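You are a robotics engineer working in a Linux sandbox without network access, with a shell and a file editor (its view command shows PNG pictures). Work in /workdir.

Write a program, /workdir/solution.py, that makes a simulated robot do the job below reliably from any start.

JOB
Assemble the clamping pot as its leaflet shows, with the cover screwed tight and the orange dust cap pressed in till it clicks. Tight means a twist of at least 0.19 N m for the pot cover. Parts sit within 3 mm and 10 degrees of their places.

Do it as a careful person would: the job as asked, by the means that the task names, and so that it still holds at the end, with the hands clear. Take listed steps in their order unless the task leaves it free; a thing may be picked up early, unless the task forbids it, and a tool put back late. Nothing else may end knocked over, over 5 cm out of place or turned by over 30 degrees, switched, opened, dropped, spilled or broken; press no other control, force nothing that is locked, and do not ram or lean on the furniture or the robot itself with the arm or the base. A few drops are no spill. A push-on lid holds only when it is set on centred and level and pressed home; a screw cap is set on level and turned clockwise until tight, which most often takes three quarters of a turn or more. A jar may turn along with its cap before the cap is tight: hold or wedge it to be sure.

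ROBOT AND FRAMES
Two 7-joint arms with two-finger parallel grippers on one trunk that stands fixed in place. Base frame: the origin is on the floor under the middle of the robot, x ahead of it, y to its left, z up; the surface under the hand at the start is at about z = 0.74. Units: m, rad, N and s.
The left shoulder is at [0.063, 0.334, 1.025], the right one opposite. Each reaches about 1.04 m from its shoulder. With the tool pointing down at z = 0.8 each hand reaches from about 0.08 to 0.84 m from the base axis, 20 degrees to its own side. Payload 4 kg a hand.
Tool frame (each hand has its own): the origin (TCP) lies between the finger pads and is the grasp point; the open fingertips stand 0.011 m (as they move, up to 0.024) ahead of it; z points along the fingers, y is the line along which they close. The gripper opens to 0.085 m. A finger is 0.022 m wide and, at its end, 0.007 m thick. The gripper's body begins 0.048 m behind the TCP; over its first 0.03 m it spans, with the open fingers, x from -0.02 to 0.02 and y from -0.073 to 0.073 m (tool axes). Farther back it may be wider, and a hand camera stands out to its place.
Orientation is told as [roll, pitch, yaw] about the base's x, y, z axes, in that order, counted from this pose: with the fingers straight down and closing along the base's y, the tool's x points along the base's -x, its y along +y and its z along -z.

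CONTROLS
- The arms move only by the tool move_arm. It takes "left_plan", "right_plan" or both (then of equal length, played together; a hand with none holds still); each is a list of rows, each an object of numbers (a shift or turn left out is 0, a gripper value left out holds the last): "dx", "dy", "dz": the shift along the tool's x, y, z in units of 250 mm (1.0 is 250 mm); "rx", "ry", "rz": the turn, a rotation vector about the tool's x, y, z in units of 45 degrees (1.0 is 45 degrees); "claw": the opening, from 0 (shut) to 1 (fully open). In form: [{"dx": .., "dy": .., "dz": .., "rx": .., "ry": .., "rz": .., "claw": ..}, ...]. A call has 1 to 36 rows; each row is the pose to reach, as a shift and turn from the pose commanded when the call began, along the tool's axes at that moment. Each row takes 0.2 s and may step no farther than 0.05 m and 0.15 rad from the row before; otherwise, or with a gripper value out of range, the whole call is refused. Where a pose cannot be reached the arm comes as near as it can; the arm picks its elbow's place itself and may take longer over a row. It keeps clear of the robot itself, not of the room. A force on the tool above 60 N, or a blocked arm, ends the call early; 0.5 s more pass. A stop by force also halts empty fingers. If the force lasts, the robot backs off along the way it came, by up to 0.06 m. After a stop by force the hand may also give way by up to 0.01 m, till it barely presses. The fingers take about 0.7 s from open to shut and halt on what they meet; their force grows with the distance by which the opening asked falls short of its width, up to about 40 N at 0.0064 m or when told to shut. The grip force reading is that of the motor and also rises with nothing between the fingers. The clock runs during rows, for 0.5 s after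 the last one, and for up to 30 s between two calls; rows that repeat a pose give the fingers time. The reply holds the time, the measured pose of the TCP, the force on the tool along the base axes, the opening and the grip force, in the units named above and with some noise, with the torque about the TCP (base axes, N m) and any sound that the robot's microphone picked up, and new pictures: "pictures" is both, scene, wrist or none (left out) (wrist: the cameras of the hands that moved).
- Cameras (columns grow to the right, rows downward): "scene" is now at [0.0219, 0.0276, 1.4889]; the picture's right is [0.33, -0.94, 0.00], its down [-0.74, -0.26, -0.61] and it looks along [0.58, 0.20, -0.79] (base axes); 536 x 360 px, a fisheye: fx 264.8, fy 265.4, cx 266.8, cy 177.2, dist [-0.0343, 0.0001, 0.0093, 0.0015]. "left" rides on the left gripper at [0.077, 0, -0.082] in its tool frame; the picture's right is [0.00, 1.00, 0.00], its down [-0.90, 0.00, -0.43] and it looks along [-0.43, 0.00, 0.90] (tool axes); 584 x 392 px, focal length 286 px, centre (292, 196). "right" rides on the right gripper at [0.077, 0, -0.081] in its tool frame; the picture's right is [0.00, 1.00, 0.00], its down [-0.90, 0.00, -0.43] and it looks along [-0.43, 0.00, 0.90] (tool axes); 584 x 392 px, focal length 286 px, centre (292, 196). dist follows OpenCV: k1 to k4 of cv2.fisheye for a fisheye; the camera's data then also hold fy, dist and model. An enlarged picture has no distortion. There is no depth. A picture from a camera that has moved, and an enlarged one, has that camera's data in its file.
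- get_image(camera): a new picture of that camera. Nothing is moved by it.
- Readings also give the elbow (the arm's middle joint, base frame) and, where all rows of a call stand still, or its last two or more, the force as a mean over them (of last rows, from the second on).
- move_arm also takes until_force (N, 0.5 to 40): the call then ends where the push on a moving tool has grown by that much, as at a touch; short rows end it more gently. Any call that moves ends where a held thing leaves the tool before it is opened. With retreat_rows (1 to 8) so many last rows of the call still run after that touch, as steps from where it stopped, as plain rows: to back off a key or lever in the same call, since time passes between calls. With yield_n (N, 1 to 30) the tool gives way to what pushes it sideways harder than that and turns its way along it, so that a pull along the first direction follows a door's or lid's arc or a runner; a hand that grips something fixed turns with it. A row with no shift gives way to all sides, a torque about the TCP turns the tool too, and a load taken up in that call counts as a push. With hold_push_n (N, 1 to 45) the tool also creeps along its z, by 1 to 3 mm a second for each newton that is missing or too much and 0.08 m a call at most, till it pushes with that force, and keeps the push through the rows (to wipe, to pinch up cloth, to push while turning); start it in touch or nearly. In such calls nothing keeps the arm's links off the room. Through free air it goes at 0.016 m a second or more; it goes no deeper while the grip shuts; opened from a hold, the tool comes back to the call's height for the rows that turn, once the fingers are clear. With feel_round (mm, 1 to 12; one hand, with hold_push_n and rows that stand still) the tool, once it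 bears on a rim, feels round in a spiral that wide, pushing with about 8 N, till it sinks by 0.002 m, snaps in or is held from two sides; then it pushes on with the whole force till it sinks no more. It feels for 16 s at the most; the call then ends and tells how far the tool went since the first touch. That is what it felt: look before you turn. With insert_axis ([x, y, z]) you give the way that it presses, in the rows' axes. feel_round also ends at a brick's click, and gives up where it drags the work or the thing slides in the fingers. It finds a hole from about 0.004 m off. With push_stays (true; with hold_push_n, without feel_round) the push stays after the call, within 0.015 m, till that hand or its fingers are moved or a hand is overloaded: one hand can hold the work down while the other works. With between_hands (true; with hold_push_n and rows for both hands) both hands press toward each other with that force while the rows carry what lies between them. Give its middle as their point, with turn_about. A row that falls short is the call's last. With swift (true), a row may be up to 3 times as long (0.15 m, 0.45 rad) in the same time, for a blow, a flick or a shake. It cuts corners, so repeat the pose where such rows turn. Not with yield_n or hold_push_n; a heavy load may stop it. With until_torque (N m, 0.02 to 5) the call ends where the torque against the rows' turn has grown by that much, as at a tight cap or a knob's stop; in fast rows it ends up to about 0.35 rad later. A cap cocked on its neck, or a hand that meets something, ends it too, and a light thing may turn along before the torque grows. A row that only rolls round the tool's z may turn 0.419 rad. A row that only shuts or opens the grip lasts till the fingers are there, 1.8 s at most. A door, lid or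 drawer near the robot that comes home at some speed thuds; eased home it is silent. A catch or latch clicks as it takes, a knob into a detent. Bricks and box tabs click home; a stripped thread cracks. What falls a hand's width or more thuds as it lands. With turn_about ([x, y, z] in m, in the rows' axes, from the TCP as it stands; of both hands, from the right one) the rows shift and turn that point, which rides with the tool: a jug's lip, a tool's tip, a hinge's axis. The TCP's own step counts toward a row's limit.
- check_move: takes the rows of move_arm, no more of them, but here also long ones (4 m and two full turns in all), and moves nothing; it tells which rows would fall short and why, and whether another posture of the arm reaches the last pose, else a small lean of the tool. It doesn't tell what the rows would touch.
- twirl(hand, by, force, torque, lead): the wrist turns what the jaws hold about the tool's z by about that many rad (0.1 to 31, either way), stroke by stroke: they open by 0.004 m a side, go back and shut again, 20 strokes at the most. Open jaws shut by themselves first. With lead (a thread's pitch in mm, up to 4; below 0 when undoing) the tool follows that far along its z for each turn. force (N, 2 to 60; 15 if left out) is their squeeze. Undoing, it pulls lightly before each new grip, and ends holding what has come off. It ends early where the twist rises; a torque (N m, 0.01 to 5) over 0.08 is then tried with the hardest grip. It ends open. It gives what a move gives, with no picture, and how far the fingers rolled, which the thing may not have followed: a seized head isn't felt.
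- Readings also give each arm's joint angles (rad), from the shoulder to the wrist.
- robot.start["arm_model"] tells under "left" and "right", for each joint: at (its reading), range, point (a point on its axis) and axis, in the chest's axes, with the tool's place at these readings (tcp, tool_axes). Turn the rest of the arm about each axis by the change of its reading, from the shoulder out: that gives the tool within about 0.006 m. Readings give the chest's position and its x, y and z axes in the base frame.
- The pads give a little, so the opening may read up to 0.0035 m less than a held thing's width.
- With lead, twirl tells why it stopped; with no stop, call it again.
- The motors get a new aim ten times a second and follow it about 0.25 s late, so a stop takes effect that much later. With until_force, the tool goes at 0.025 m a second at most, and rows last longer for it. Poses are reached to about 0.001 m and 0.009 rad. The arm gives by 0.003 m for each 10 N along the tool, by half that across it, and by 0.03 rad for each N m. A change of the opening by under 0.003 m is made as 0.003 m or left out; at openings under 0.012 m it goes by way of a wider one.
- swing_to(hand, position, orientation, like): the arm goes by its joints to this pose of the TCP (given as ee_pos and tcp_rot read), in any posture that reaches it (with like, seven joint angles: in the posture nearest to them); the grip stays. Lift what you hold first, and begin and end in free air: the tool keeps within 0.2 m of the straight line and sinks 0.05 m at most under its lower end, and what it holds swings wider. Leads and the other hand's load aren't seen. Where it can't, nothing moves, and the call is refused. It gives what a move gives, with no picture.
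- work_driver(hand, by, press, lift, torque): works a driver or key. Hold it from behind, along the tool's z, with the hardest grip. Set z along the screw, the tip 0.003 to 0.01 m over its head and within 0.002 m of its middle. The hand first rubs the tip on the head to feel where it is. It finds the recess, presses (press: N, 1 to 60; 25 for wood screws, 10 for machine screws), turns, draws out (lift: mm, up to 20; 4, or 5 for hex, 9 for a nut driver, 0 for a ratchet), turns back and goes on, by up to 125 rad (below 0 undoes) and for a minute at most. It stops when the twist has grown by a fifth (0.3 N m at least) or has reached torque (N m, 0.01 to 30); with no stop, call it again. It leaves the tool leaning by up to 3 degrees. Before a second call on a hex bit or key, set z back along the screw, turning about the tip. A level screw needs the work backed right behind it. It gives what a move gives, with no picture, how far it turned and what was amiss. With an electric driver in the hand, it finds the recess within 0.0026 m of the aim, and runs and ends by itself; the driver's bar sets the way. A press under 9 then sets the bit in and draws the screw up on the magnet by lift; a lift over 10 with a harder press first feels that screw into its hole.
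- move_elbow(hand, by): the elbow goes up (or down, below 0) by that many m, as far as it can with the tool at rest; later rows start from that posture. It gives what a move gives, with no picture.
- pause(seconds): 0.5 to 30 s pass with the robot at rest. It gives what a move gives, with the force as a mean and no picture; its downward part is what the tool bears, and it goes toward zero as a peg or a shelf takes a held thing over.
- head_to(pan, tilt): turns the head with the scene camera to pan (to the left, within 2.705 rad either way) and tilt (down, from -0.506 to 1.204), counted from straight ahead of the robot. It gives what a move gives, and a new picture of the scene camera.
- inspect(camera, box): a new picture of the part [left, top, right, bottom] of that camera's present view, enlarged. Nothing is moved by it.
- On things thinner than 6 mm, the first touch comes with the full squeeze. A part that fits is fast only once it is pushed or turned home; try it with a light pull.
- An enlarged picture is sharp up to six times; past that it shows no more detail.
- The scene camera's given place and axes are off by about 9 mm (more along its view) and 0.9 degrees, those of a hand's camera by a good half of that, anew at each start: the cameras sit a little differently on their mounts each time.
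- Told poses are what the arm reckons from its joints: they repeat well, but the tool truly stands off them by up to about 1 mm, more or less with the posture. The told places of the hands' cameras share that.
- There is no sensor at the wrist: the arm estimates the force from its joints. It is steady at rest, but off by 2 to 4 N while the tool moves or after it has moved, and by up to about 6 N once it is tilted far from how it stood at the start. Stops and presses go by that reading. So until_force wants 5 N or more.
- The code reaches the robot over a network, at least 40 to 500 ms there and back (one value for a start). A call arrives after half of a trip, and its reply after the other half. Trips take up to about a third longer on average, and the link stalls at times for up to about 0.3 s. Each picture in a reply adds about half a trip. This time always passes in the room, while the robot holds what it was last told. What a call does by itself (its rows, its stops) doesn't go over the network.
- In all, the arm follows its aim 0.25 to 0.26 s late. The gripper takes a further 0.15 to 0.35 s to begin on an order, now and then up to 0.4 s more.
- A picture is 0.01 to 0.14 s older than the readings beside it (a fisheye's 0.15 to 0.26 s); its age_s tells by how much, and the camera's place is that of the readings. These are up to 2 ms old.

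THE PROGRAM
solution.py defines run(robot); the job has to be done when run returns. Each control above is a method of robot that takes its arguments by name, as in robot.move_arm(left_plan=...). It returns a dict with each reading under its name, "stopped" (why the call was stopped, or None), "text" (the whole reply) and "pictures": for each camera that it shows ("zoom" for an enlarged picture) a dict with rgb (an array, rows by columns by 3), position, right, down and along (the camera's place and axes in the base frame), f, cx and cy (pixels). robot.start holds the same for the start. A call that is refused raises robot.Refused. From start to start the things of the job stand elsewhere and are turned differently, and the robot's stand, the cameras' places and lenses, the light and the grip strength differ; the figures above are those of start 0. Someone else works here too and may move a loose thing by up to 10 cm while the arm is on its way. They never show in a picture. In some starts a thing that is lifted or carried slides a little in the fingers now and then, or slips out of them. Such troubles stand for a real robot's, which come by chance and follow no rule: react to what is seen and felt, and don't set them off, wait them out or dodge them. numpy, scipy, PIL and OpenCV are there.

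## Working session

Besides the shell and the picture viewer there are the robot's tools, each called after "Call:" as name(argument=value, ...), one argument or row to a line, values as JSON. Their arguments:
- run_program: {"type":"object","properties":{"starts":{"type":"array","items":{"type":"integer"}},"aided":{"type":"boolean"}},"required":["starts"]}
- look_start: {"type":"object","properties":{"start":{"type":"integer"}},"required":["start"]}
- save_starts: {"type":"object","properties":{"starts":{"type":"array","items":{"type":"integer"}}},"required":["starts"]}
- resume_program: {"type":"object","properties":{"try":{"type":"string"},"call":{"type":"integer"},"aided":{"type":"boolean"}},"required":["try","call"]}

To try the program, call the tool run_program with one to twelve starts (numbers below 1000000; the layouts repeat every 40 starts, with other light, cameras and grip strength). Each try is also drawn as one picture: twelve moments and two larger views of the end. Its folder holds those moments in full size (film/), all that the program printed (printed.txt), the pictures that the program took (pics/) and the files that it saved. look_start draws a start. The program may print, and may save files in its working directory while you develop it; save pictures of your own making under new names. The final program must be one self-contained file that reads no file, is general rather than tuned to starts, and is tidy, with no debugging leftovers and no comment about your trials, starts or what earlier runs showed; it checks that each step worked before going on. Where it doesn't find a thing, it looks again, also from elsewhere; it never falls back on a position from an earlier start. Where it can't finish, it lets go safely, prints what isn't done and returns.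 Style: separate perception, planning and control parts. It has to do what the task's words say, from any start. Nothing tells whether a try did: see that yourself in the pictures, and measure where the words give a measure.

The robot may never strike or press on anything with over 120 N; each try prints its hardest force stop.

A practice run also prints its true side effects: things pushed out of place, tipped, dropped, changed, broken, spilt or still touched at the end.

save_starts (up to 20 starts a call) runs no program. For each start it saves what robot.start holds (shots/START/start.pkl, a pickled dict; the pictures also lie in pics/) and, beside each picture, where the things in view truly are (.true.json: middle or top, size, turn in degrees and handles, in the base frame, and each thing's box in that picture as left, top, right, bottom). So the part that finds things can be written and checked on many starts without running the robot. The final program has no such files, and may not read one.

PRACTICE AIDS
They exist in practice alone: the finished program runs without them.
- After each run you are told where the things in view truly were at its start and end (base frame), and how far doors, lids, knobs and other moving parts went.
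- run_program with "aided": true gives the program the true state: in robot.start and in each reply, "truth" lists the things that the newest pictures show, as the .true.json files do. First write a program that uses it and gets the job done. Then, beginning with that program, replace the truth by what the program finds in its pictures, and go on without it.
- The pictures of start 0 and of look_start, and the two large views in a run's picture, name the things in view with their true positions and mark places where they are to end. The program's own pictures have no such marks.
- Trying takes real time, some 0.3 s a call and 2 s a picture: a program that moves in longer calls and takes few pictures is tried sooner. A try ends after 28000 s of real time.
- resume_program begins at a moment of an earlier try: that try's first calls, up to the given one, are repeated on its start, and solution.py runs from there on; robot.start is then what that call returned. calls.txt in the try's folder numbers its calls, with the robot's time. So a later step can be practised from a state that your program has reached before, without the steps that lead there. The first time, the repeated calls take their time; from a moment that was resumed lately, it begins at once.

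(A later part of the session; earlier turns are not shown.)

View /workdir/v/a.png

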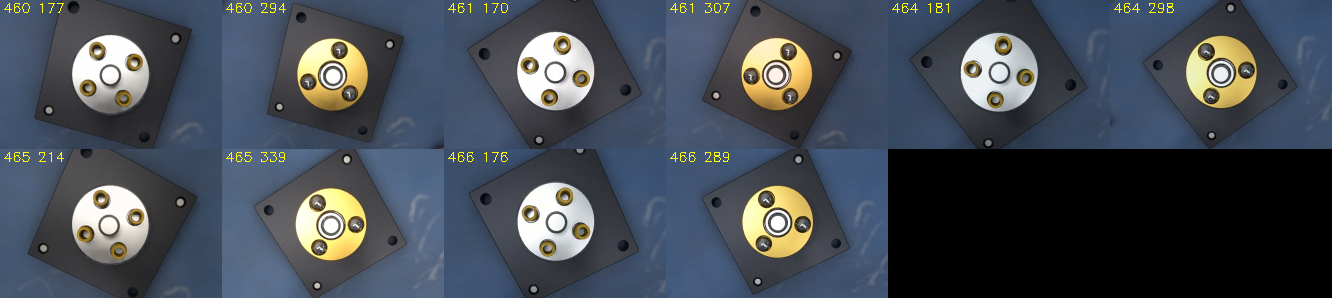

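View /workdir/runs/099_start458/film.png

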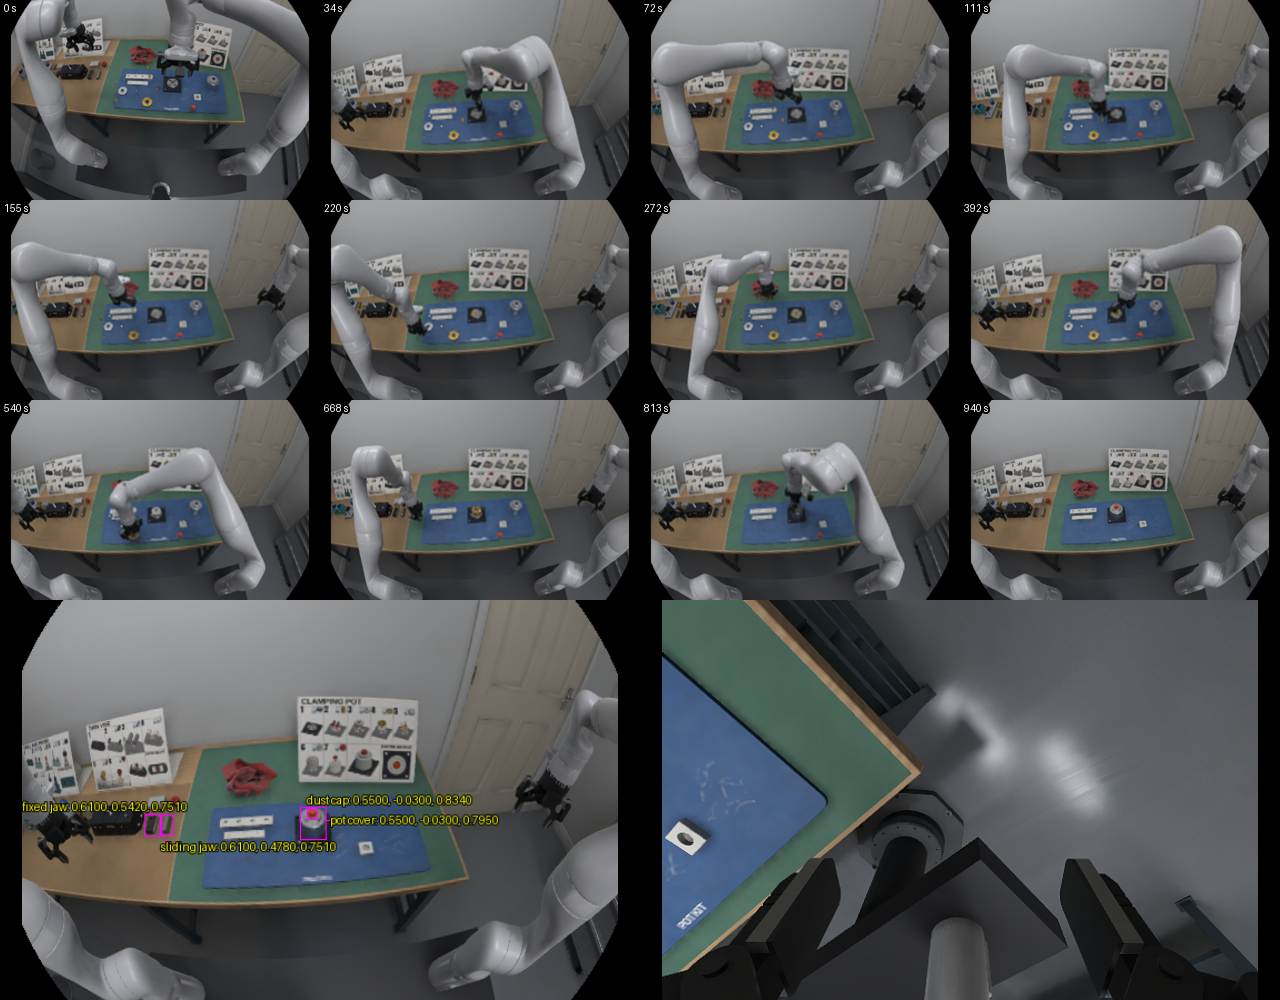

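```bash
cd /workdir && sed -n 1,560p solution.py
```

```text
"""Assembles the clamping pot: four springs, piston, cage, three balls, cover and dust cap.

The head camera finds the kit's board. Each hand's camera is then calibrated on the pot's
base, finds the parts, measures each one just before it is gripped and again in the fingers,
and checks it once it is in place. Grips and ways are planned against a model of the bench.
"""

from contextlib import suppress
from functools import cache, cached_property, partial
from itertools import product
from typing import Callable, NamedTuple

import cv2
import numpy as np
from scipy.spatial.transform import Rotation

# ======================================================================================
# Geometry
# ======================================================================================

UP = np.array([0.0, 0.0, 1.0])
POINTING_DOWN = np.diag([-1.0, 1.0, -1.0])


def turn(vector):
    """Rotation matrix of a rotation vector."""
    return cv2.Rodrigues(np.array(vector, float))[0]


def wrap(angle, period=2 * np.pi):
    return (angle + period / 2) % period - period / 2


def unit(vector):
    return np.asarray(vector, float) / (np.linalg.norm(vector, axis=-1, keepdims=True) + 1e-12)


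def heading(angle):
    return np.array([np.cos(angle), np.sin(angle), 0.0])


def bearing(vector):
    return float(np.arctan2(vector[1], vector[0]))


def gap(a, b):
    """Distance of two points as seen from above."""
    return float(np.hypot(a[0] - b[0], a[1] - b[1]))


def cross(a, b):
    return np.array([a[1] * b[2] - a[2] * b[1], a[2] * b[0] - a[0] * b[2], a[0] * b[1] - a[1] * b[0]])


def arc_between(a, b):
    """Rotation vector of the shortest turn from direction a to direction b."""
    across = cross(a, b)
    return unit(across) * np.arctan2(np.linalg.norm(across), np.dot(a, b))


def angle_between(axes, other):
    """Angle of the turn from one set of axes to another."""
    return float(np.arccos(min(1.0, max(-1.0, (np.sum(axes * other) - 1) / 2))))


def attitude(yaw, pitch=0.0):
    """Tool axes; the camera looks towards `yaw`, and a positive pitch lifts its side."""
    return turn([0, 0, yaw]) @ turn([0, pitch, 0]) @ POINTING_DOWN


def tipped(tilt, yaw):
    """Axes whose z leans from the vertical towards `yaw`."""
    return turn(tilt * heading(yaw + np.pi / 2))


def lean_and_yaw(axes):
    """Splits tool axes into a lean from the vertical (rotation vector) and a yaw."""
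    lean = arc_between(-UP, axes[:, 2])
    return lean, bearing((turn(-lean) @ axes @ POINTING_DOWN)[:, 0])


class Pose:
    """A rigid placement: origin p and axes R."""

    def __init__(self, p=(0.0, 0.0, 0.0), R=None):
        self.p = np.array(p, float)
        self.R = np.eye(3) if R is None else np.array(R, float)

    def __matmul__(self, other):
        return Pose(self.p + self.R @ other.p, self.R @ other.R)

    def inverse(self):
        return Pose(-self.R.T @ self.p, self.R.T)

    def apply(self, points):
        return np.asarray(points, float) @ self.R.T + self.p

    def local(self, points):
        return (np.asarray(points, float) - self.p) @ self.R

    def shifted(self, by):
        return Pose(self.p + by, self.R)

    def raised(self, by):
        return self.shifted(UP * by)

    def at_height(self, z):
        return self.raised(z - self.p[2])

    @property
    def axis(self):
        return self.R[:, 2]

    @property
    def yaw(self):
        return bearing(self.R[:, 0])

    @property
    def tilt(self):
        """Angle between the z axis and the vertical, whichever way it points."""
        return float(np.arccos(min(1.0, abs(self.R[2, 2]))))


# ======================================================================================
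# The kit: shapes and measures
# ======================================================================================

MM = 0.001
TABLE_TOP = 0.740
BOARD_TOP = TABLE_TOP + 8 * MM
LEAFLET_WIDTH, LEAFLET_HEIGHT = 0.43, 0.265


class Prism(NamedTuple):
    """An upright box with rounded corners; with no half sides it is a cylinder."""

    low: float
    high: float
    radius: float = 0.0
    half: tuple = (0.0, 0.0)
    at: tuple = (0.0, 0.0)
    yaw: float = 0.0

    def aside(self, points):
        """Signed distance of points from the prism as seen from above."""
        x, y = points[..., 0] - self.at[0], points[..., 1] - self.at[1]
        cos, sin = np.cos(self.yaw), np.sin(self.yaw)
        u, v = abs(cos * x + sin * y) - self.half[0], abs(cos * y - sin * x) - self.half[1]
        outside = np.hypot(np.maximum(u, 0), np.maximum(v, 0))
        return outside + np.minimum(np.maximum(u, v), 0) - self.radius

    def holds(self, points, depth):
        z = points[..., 2]
        return (self.aside(points) < -depth) & (z > self.low + depth) & (z < self.high - depth)

    def placed(self, pose):
        """An upright prism round this one, once it is moved to the pose (exact if that is level)."""
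        ends = pose.apply([[*self.at, self.low], [*self.at, self.high]])
        sag = self.radius * np.sin(pose.tilt)
        heights = ends[:, 2].min() - sag, ends[:, 2].max() + sag
        middle = tuple(ends[:, :2].mean(0))
        if pose.tilt < 0.01:
            return Prism(*heights, self.radius, self.half, middle, self.yaw + pose.yaw)
        rounding = self.radius * np.cos(pose.tilt)
        half = gap(*ends) / 2, self.radius - rounding
        return Prism(*heights, rounding, half, middle, bearing(pose.axis))


def cylinder(radius, low, high, at=(0, 0)):
    """A cylinder from measures in mm."""
    return Prism(low * MM, high * MM, radius * MM, at=(at[0] * MM, at[1] * MM))


def box(half, low, high, at=(0, 0)):
    """A box from measures in mm."""
    return Prism(low * MM, high * MM, 0.0, (half[0] * MM, half[1] * MM), (at[0] * MM, at[1] * MM))


def circle(radius, z, at=(0, 0)):
    """Points and tangents along a circular edge, from measures in mm."""
    angles = np.linspace(0, 2 * np.pi, 24 + int(1.4 * radius), endpoint=False)
    outward = np.stack([np.cos(angles), np.sin(angles), 0 * angles], axis=1)
    return np.stack([(radius * outward + [*at, z]) * MM, np.cross(UP, outward)])


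def rectangle(half, z, at=(0, 0), per_side=16):
    """Points and tangents along the edges of a level rectangle, from measures in mm."""
    corners = np.array([(1, 1, 0), (-1, 1, 0), (-1, -1, 0), (1, -1, 0)]) * [*half, 0] + [*at, z]
    sides = [np.linspace(corners[k - 1], corners[k], per_side, endpoint=False) * MM for k in range(4)]
    return np.hstack([np.stack([side, unit(np.gradient(side, axis=0))]) for side in sides])


class Shape:
    """A solid body, the hollows in it, and the sharp edges that a camera can find on it."""

    def __init__(self, body, edges, hollows=()):
        self.body, self.edges, self.hollows = body, np.hstack(edges), hollows

    def edges_from(self, eye, up):
        return self.edges

    def outline(self, pose, eye):
        """Points and tangents of the edges that can be seen from `eye`, in the shape's axes."""
        eye = pose.local(eye)
        edges = self.edges_from(eye, UP @ pose.R)
        steps = np.array([1, 2, 4, 7, 10, 14, 19, 25, 35]) * MM
        sight = edges[0] + steps[:, None, None] * unit(eye - edges[0])
        hidden = np.any([prism.holds(sight, 0.15 * MM) for prism in self.body], axis=(0, 1))
        return edges[:, ~hidden]


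class Part(Shape):
    """A loose, round part. Its origin is its middle and its z axis is its axis.

    `grip` is its width where it is held (mm). `tips` gives the heights (mm) at which the
    fingertips may stand on it, each with a cost for how poorly they then hold.
    """

    def __init__(self, name, body, edges, grip, tips, hollows=()):
        super().__init__(body, edges, hollows)
        self.name, self.grip, self.tips = name, grip * MM, tips
        self.radius = max(prism.radius for prism in body)
        self.half_height = max(prism.high for prism in body)
        self.small = self.radius < 10 * MM
        self.ledge = max((prism.high for prism in body if prism.radius > self.grip / 2 + MM), default=-self.half_height)
        self.rims = [np.vstack([circle(prism.radius / MM, z / MM)[0] for z in prism[:2]]) for prism in body]
        self.surface = np.vstack(self.rims)

    def stance(self, axes):
        """The height of the middle over a level support, for the part turned like this."""
        return -float((self.surface @ axes[2]).min())


class Ball(Part):
    """A mirror ball. Its edges are its contour and the image of the horizon on it."""

    def edges_from(self, eye, up):
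        sight = unit(eye)
        ring = self.edges[0] / self.radius
        contour = ring @ turn(arc_between(UP, sight)).T
        horizon = unit(sight + ring @ turn(arc_between(UP, up)).T - 0.15 * up)
        loops = [np.stack([loop, np.roll(loop, 1, 0) - np.roll(loop, -1, 0)]) for loop in (contour, horizon)]
        return np.hstack(loops) * self.radius

    def outline(self, pose, eye):
        return self.edges_from(pose.local(eye), UP @ pose.R)


CORNERS = np.array([(1, 1), (-1, 1), (-1, -1), (1, -1)])
SPRING_POCKETS = 15 * CORNERS
BALL_POCKETS = [20.1 * heading(k * 2 * np.pi / 3)[:2] for k in range(3)]
PINS = 44 * CORNERS[1::2]
RACKS = [((17, 87.5), (45, 212.5)), ((13, 65), (-5, 215)), ((20, 20), (-85, -150))]

# The base and the board share their origin: the middle of the base's underside.
BASE = Shape(
    body=[box((55, 55), 0, 11.5), cylinder(33, 11, 21), cylinder(31.4, 11, 22), cylinder(7.5, 22, 46.5),
          cylinder(6, 22, 48)],
    edges=[rectangle((55, 55), 0.3), rectangle((55.1, 55.1), 11.2), circle(31.4, 22.2), circle(6, 48),
           *(circle(7, 21.9, at) for at in SPRING_POCKETS), *(circle(3, 11.4, at) for at in PINS)],
    hollows=[cylinder(7, 13, 22, at) for at in SPRING_POCKETS],
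)
BOARD_SLAB = box((149, 339), -8, 0, (-30, 0))
BOARD = Shape(
    body=[BOARD_SLAB, *(box(half, 0, 12, at) for half, at in RACKS)],
    edges=[rectangle(half, 11.9, at) for half, at in RACKS],
    hollows=[*(cylinder(7, 4, 12, (45, 145 + 45 * k)) for k in range(4)),
             *(cylinder(6, 8, 12, (-5, 170 + 45 * k)) for k in range(3)), cylinder(10.6, 4, 12, (-85, -150))],
)

SPRING = Part(
    "spring", [cylinder(6, -11, 11)],
    [circle(5.95, 9.5), circle(5.95, -9.5), circle(5.2, 11), circle(5.2, -11)],
    grip=12, tips={2.5: 0, 4.5: 1.5, 6.5: 4},
)
SPRING_HEAD = Shape([cylinder(6, 4, 11)], [circle(5.95, 9.5), circle(5.95, 4), circle(5.2, 11)])
PISTON = Part(
    "piston", [cylinder(28.3, -8.5, 2.4), cylinder(11.2, 2, 7.5), cylinder(10.2, 2, 8.5)],
    [circle(28.35, 2.5), circle(8.25, 8.5), circle(10.25, 8.6), circle(11.3, 3)],
    grip=56, tips={-6: 0, -4: 1.2, -2.5: 3},
)
CAGE = Part(
    "cage", [cylinder(28.8, -5.5, 4.9), cylinder(28.3, -5.5, 5.5)],
    [circle(28.4, 5.5), circle(11.9, 5.5), *(circle(6.8, 5.5, at) for at in BALL_POCKETS)],
    grip=58, tips={-3: 0, -0.5: 1.2, 1.5: 3}, hollows=[cylinder(6.8, -1.5, 5.5, at) for at in BALL_POCKETS],
)
BALL = Ball("ball", [cylinder(6, -6, 6)], [circle(6, 0)], grip=12, tips={-3: 0, -4.5: 1})
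COVER = Part(
    "cover", [cylinder(38, -35, 19), cylinder(36, -35, 21), cylinder(24.9, 21, 35)],
    [circle(10.2, 35.2), circle(24.9, 35.2), circle(36.1, 21.2), circle(38.1, 18.8)],
    grip=51.5, tips={23.5: 0, 26: 1.5},
)
CAP = Part(
    "dust cap", [cylinder(8.7, -11.5, 0), cylinder(10, -9.7, 11.5), cylinder(11, -1, 10.5), cylinder(15, -3, -0.5)],
    [circle(10, 12), circle(11, 10.5), circle(15, -0.4), circle(15.15, -2.8), circle(10, -9.7)],
    grip=22, tips={2: 0, 4: 1.5},
)
# The angles from upright at which a part rests once it has fallen over.
FALLEN_TILTS = {SPRING: [np.radians(90)], CAP: [np.radians(53), np.radians(110)]}

# Where the middles of the parts belong (m): in the base's axes, the balls in the cage's.
SPRING_SEATS = [Pose(np.r_[at, 24] * MM) for at in SPRING_POCKETS]
PISTON_SEAT = Pose([0, 0, 43.5 * MM])
CAGE_SEAT = Pose([0, 0, 51.5 * MM])
BALL_SEATS = [Pose(np.r_[at, 4.5] * MM) for at in BALL_POCKETS]
COVER_SET_ON = Pose([0, 0, 52 * MM])
COVER_SEAT = Pose([0, 0, 47 * MM])
CAP_SET_IN = Pose([0, 0, 87 * MM])
CAP_SEAT = Pose([0, 0, 85.5 * MM])
THREAD_PITCH_MM = 1.5


# ======================================================================================
# Perception: pictures, and fitting shapes to them
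# ======================================================================================


class View:
    """One picture, with its colours set right by `gains`, and the camera that took it."""

    def __init__(self, picture, gains=1.0):
        axes = np.array([picture["right"], picture["down"], picture["along"]]).T
        self.camera = Pose(picture["position"], Rotation.from_matrix(axes).as_matrix())
        self.focal = np.array([picture["f"], picture.get("fy", picture["f"])])
        self.middle = np.array([picture["cx"], picture["cy"]]) - 0.5
        self.fisheye = picture.get("dist") if picture.get("model") == "fisheye" else None
        self.rgb = cv2.GaussianBlur(np.minimum(picture["rgb"] * gains, 255).astype(np.float32), (0, 0), 0.7)
        self.size = np.array(self.rgb.shape[1::-1])

    def pixels(self, seen):
        """Pixels of points given in the camera's own axes."""
        flat = seen[..., :2] / np.maximum(seen[..., 2:], 1e-3)
        if self.fisheye is not None:
            spread = np.linalg.norm(flat, axis=-1, keepdims=True) + 1e-9
            angle = np.arctan(spread)
            flat = flat / spread * angle * np.polyval([*self.fisheye[::-1], 1], angle**2)
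        return flat * self.focal + self.middle

    def project(self, points):
        return self.pixels(self.camera.local(points))

    def scale(self, point):
        """Pixels per metre at a point."""
        return self.focal[0] / max(self.camera.local(point)[2], 0.01)

    def contains(self, pixels, margin=0.0):
        return np.all((pixels > margin) & (pixels < self.size - 1 - margin), axis=-1)

    def shows(self, point, radius):
        """Whether a round thing lies wholly in the picture."""
        return bool(self.contains(self.project(point), radius * self.scale(point)))

    @property
    def overexposed(self):
        return bool(np.median(self.rgb) > 150)

    @cached_property
    def bright(self):
        """The picture with its dark tones spread out."""
        return 16 * np.sqrt(self.rgb + 2)

    @cached_property
    def yellow(self):
        return has_colour(self.rgb, YELLOW).astype(np.uint8)

    def silhouette(self, points, margin):
        """A mask of the convex hull of some points, grown by a margin."""
        hull = cv2.convexHull(np.round(self.project(points)).astype(np.int32))
        mask = cv2.fillConvexPoly(np.zeros(self.size[::-1], np.uint8), hull, 1)
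        return cv2.polylines(mask, [hull], True, 1, 1 + int(2 * margin * self.scale(points[0])))

    def along_ray(self, point, z):
        """The point at height z that is seen at the same pixel."""
        ray = point - self.camera.p
        return self.camera.p + ray * (z - self.camera.p[2]) / ray[2]

    def ground_point(self, pixel, z):
        flat = (np.asarray(pixel) - self.middle) / self.focal
        return self.along_ray(self.camera.apply([*flat, 1.0]), z)


def sample(image, pixels):
    return cv2.remap(image, pixels.astype(np.float32), None, cv2.INTER_LINEAR, None, cv2.BORDER_REPLICATE)


def tints(rgb):
    """How much redder, and how much bluer, than green the pixels are (log ratios)."""
    red, green, blue = np.moveaxis(np.log(rgb + 10), -1, 0)
    return red - green, blue - green


def has_colour(rgb, colour):
    (least_red, most_red), (least_blue, most_blue) = colour
    red, blue = tints(rgb)
    return (red > least_red) & (red < most_red) & (blue > least_blue) & (blue < most_blue)


def colour_gains(rgb, true_colour=(1.0, 1.0, 1.0)):
    """The gains that undo a camera's colour cast, from pixels that mostly have a known colour."""
    lit = rgb[rgb[..., 1] > 30].astype(float)
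    return true_colour / np.median(lit / lit[:, 1:2], axis=0) if len(lit) else np.ones(3)


BOARD_COLOUR, PLATE_COLOUR = (0.77, 1.0, 1.34), (0.97, 1.0, 1.1)
# Colours as ranges of the two tints.
YELLOW = (-0.08, 0.42), (-9, -0.42)
BRASS = (-0.1, 0.42), (-9, -0.1)
ORANGE = (0.45, 1.0), (-0.7, -0.1)
RED = (0.35, 9), (-0.3, 0.3)
BLUE = (-9, -0.12), (0.14, 9)
GREY = (-0.15, 0.15), (-0.14, 0.16)


class TopView:
    """A view redrawn as a map of a level plane, with x to the right and y downward."""

    def __init__(self, view, z, step, bounds=None):
        if bounds is None:
            corners = [view.ground_point(view.size * (corner + 1) / 2, z)[:2] for corner in CORNERS]
            corners = np.clip(corners, view.camera.p[:2] - 0.45, view.camera.p[:2] + 0.45)
            bounds = corners.min(0), corners.max(0)
        x, y = np.meshgrid(*(np.arange(low, high, step) for low, high in zip(*bounds)))
        self.step, self.points = step, np.stack([x, y, np.full_like(x, z)], axis=-1)
        pixels = view.project(self.points)
        self.valid = view.contains(pixels)
        self.rgb = sample(view.rgb, pixels)

    def read(self, image, points):
        """The values of a map at these places."""
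        return sample(image.astype(np.float32), (points[..., :2] - self.points[0, 0, :2]) / self.step)

    def spots(self, radius):
        """Offsets (m, as complex numbers) of the pixels round a place."""
        reach = int(radius / self.step) + 2
        line = np.arange(-reach, reach + 1) * self.step
        return line + 1j * line[:, None]

    def mean(self, image, inner, outer):
        """For each place, the mean of a map between two distances from it."""
        distance = abs(self.spots(outer))
        band = (distance >= inner) & (distance <= outer)
        return cv2.filter2D(image.astype(np.float32), -1, band / band.sum())

    def ring_likeness(self, radii, blur):
        """For each place, how much of circles with these radii lies on edges (0 to 1)."""
        tones = cv2.GaussianBlur(self.rgb, (0, 0), 0.8)
        slope = cv2.Sobel(tones, -1, 1, 0) + 1j * cv2.Sobel(tones, -1, 0, 1)
        field = (slope**2).sum(-1) * self.valid
        size = cv2.GaussianBlur(abs(field), (0, 0), blur / self.step) + 40.0**2
        spots = self.spots(max(radii))
        band = sum(np.exp(-((abs(spots) - radius) / self.step) ** 2) for radius in radii)
        rings = band / band.sum() * np.exp(2j * np.angle(spots))
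        return sum(
            cv2.filter2D(cv2.GaussianBlur(part(field), (0, 0), blur / self.step) / size, -1, part(rings))
            for part in (np.real, np.imag)
        )

    def peaks(self, score, least, spacing, most=6):
        """The highest places of a score, best first, no two closer than `spacing`."""
        score, found = np.where(self.valid, score, 0).astype(np.float32), []
        while len(found) < most and score.max() > least:
            row, column = np.unravel_index(score.argmax(), score.shape)
            found.append(self.points[row, column])
            cv2.circle(score, (int(column), int(row)), int(spacing / self.step), 0, -1)
        return found


class Match(NamedTuple):
    """Edge points of a shape, and where a view shows them."""

    view: View
    points: np.ndarray
    pixels: np.ndarray
    normals: np.ndarray
    expected: int

    def misses(self, seen):
        """Distances (m) of the points from their edges, for a pose in the camera's axes."""
        points = seen.apply(self.points)
        across = ((self.view.pixels(points) - self.pixels) * self.normals).sum(1)
        return across * points[:, 2] / self.view.focal[0]


def match_edges(view, shape, pose, reach):
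    """Looks for an edge within `reach` of each visible edge point of the shape."""
    points, tangents = shape.outline(pose, view.camera.p)
    shown = view.contains(view.project(pose.apply(points)), 3)
    points, tangents = points[shown], tangents[shown]
    if not len(points):
        return Match(view, points, np.zeros((0, 2)), np.zeros((0, 2)), 0)
    pixels = view.project(pose.apply(points))
    along = unit(view.project(pose.apply(points + 1e-4 * tangents)) - pixels)
    normals = along @ [[0, 1], [-1, 0]]
    reach = max(reach * view.scale(pose.p), 1.5)
    offsets = np.arange(-reach - 1, reach + 1.01, 0.5)
    lines = pixels[:, None] + offsets[:, None] * normals[:, None]
    profile = np.mean([sample(view.rgb, lines + k * along[:, None]) for k in (-1.5, 0, 1.5)], axis=0)
    steep = np.linalg.norm(profile[:, 2:] - profile[:, :-2], axis=2)
    before, here, after, offsets = steep[:, :-2], steep[:, 1:-1], steep[:, 2:], offsets[2:-2]
    merit = np.sqrt(here) * ((here >= before) & (here >= after) & (here > 2.5))
    best = np.arange(len(points)), np.argmax(merit * np.exp(-0.5 * (offsets / reach) ** 2), axis=1)
    bend = np.minimum(before[best] - 2 * here[best] + after[best], -1e-6)
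    shift = offsets[best[1]] + 0.25 * (before[best] - after[best]) / bend
    found = merit[best] > 0
    return Match(view, points[found], (pixels + shift[:, None] * normals)[found], normals[found], len(points))


def match_hull(view, shape, pose, reach):
    """Compares how far a shape, and the yellow within `reach` of it, extend in each direction."""
    points, normals = shape.edges[0], circle(8, 0)[1, :, :2]
    pixels = view.project(pose.apply(points))
    margin = reach + 2 / view.scale(pose.p)
    blob = cv2.findNonZero(view.yellow & view.silhouette(pose.apply(points), margin))
    if blob is None:
        return Match(view, points[:0], normals[:0], normals[:0], len(normals))
    hull = cv2.convexHull(blob)[:, 0]
    farthest = np.argmax(pixels @ normals.T, axis=0)
    seen = hull[np.argmax(hull @ normals.T, axis=0)]
    beyond = ((seen - pixels[farthest]) * normals).sum(1) / view.scale(pose.p)
    found = (beyond < reach + 0.7 / view.scale(pose.p)) & (beyond > -2 * reach) & view.contains(seen, 1)
    return Match(view, points[farthest][found], seen[found], normals[found], len(normals))


def match(view, shape, pose, reach):
    return (match_hull if shape in (SPRING, SPRING_HEAD) else match_edges)(view, shape, pose, reach)


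def solve(misses, values, spread, tolerance, rounds=3):
    """Robust least squares; each value is drawn towards zero as its `spread` allows."""
    for _ in range(rounds):
        now = misses(values)
        slopes = np.array([misses(values + 1e-6 * step) - now for step in np.eye(len(values))]) / 1e-6
        weighted = slopes * 0.1 / (tolerance**2 + now**2) / (1 + (now / tolerance / 2) ** 2)
        pull = 1 / np.square(spread)
        values = values - np.linalg.solve(weighted @ slopes.T + np.diag(pull), weighted @ now + pull * values)
    return values


def fit_pose(views, shape, guess, spread, reach, axes=np.eye(3)):
    """Moves a shape from a guessed pose until its edges lie on those in the views.

    `spread` tells how unsure the guess is, along and about the given axes. Returns the
    pose and the share of its edges that the worst view confirms.
    """

    def moved(values):
        return Pose(guess.p + axes @ values[:3], turn(axes @ values[3:]) @ guess.R)

    def misses(values):
        pose = moved(values)
        return np.concatenate([found.misses(found.view.camera.inverse() @ pose) for found in matches])

    values = np.zeros(6)
    for within in np.geomspace(reach, 0.5 * MM, 7):
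        matches = [match(view, shape, moved(values), within) for view in views]
        values = solve(misses, values, np.add(spread, 1e-6), within / 3, rounds=2)
    return moved(values), min(agreement(view, shape, moved(values)) for view in views)


def fit_leaning(views, part, guess, spread, reach):
```

```bash
cd /workdir && grep -n "#" solution.py | grep -v "^\S*:# [-=]" | cut -c1-170 | sed -n 1,140p; grep -n "print(" solution.py
```

```text
18:# Geometry
125:# The kit: shapes and measures
255:# The base and the board share their origin: the middle of the base's underside.
298:# The angles from upright at which a part rests once it has fallen over.
301:# Where the middles of the parts belong (m): in the base's axes, the balls in the cage's.
314:# Perception: pictures, and fitting shapes to them
405:# Colours as ranges of the two tints.
583:# Perception: finding the board and the parts
802:# For each disc: the height of its face, the circles on it, its colour, where that shows (mm), and the least fit.
1050:# Planning: reach, clearance, grips and ways
1100:# Cross sections of a finger (mm): distance from its tip, thickness, half width.
1103:# Cross sections of the body, the wrist and the camera (mm, tool axes): half sides, z and middle.
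1170:# The fingertips' way with a fold of cloth (mm, beyond the ball and up): pinch, sweep out, lift, draw back, lay down.
1225:# For a fallen part: the grips that stand it up, and those that lay it down elsewhere.
1411:                # Let go a little higher, a ball leaves the hand room to lean towards a far pocket.
1528:# Control: one arm with its gripper and camera
1683:# The job
1686:# Where the hands' cameras look for parts, in the base's axes: first over the board, then round it.
1689:# Where they look, from low down and in which direction, for a ball that has rolled under something.
1691:# Where they look last, so that each place on the table is seen from several sides.
1706:    # ---- Getting about
1741:    # ---- Looking
1809:    # ---- Getting ready
1858:    # ---- Moving one part
2059:    # ---- The steps of the leaflet
2051:                print(f"Setback: {reason}")
2187:            print(f"Done: {steps.pop(0)[0]}.")
2189:        print(f"Not done: {'; '.join(name for name, _ in steps)} ({reason}).")
```

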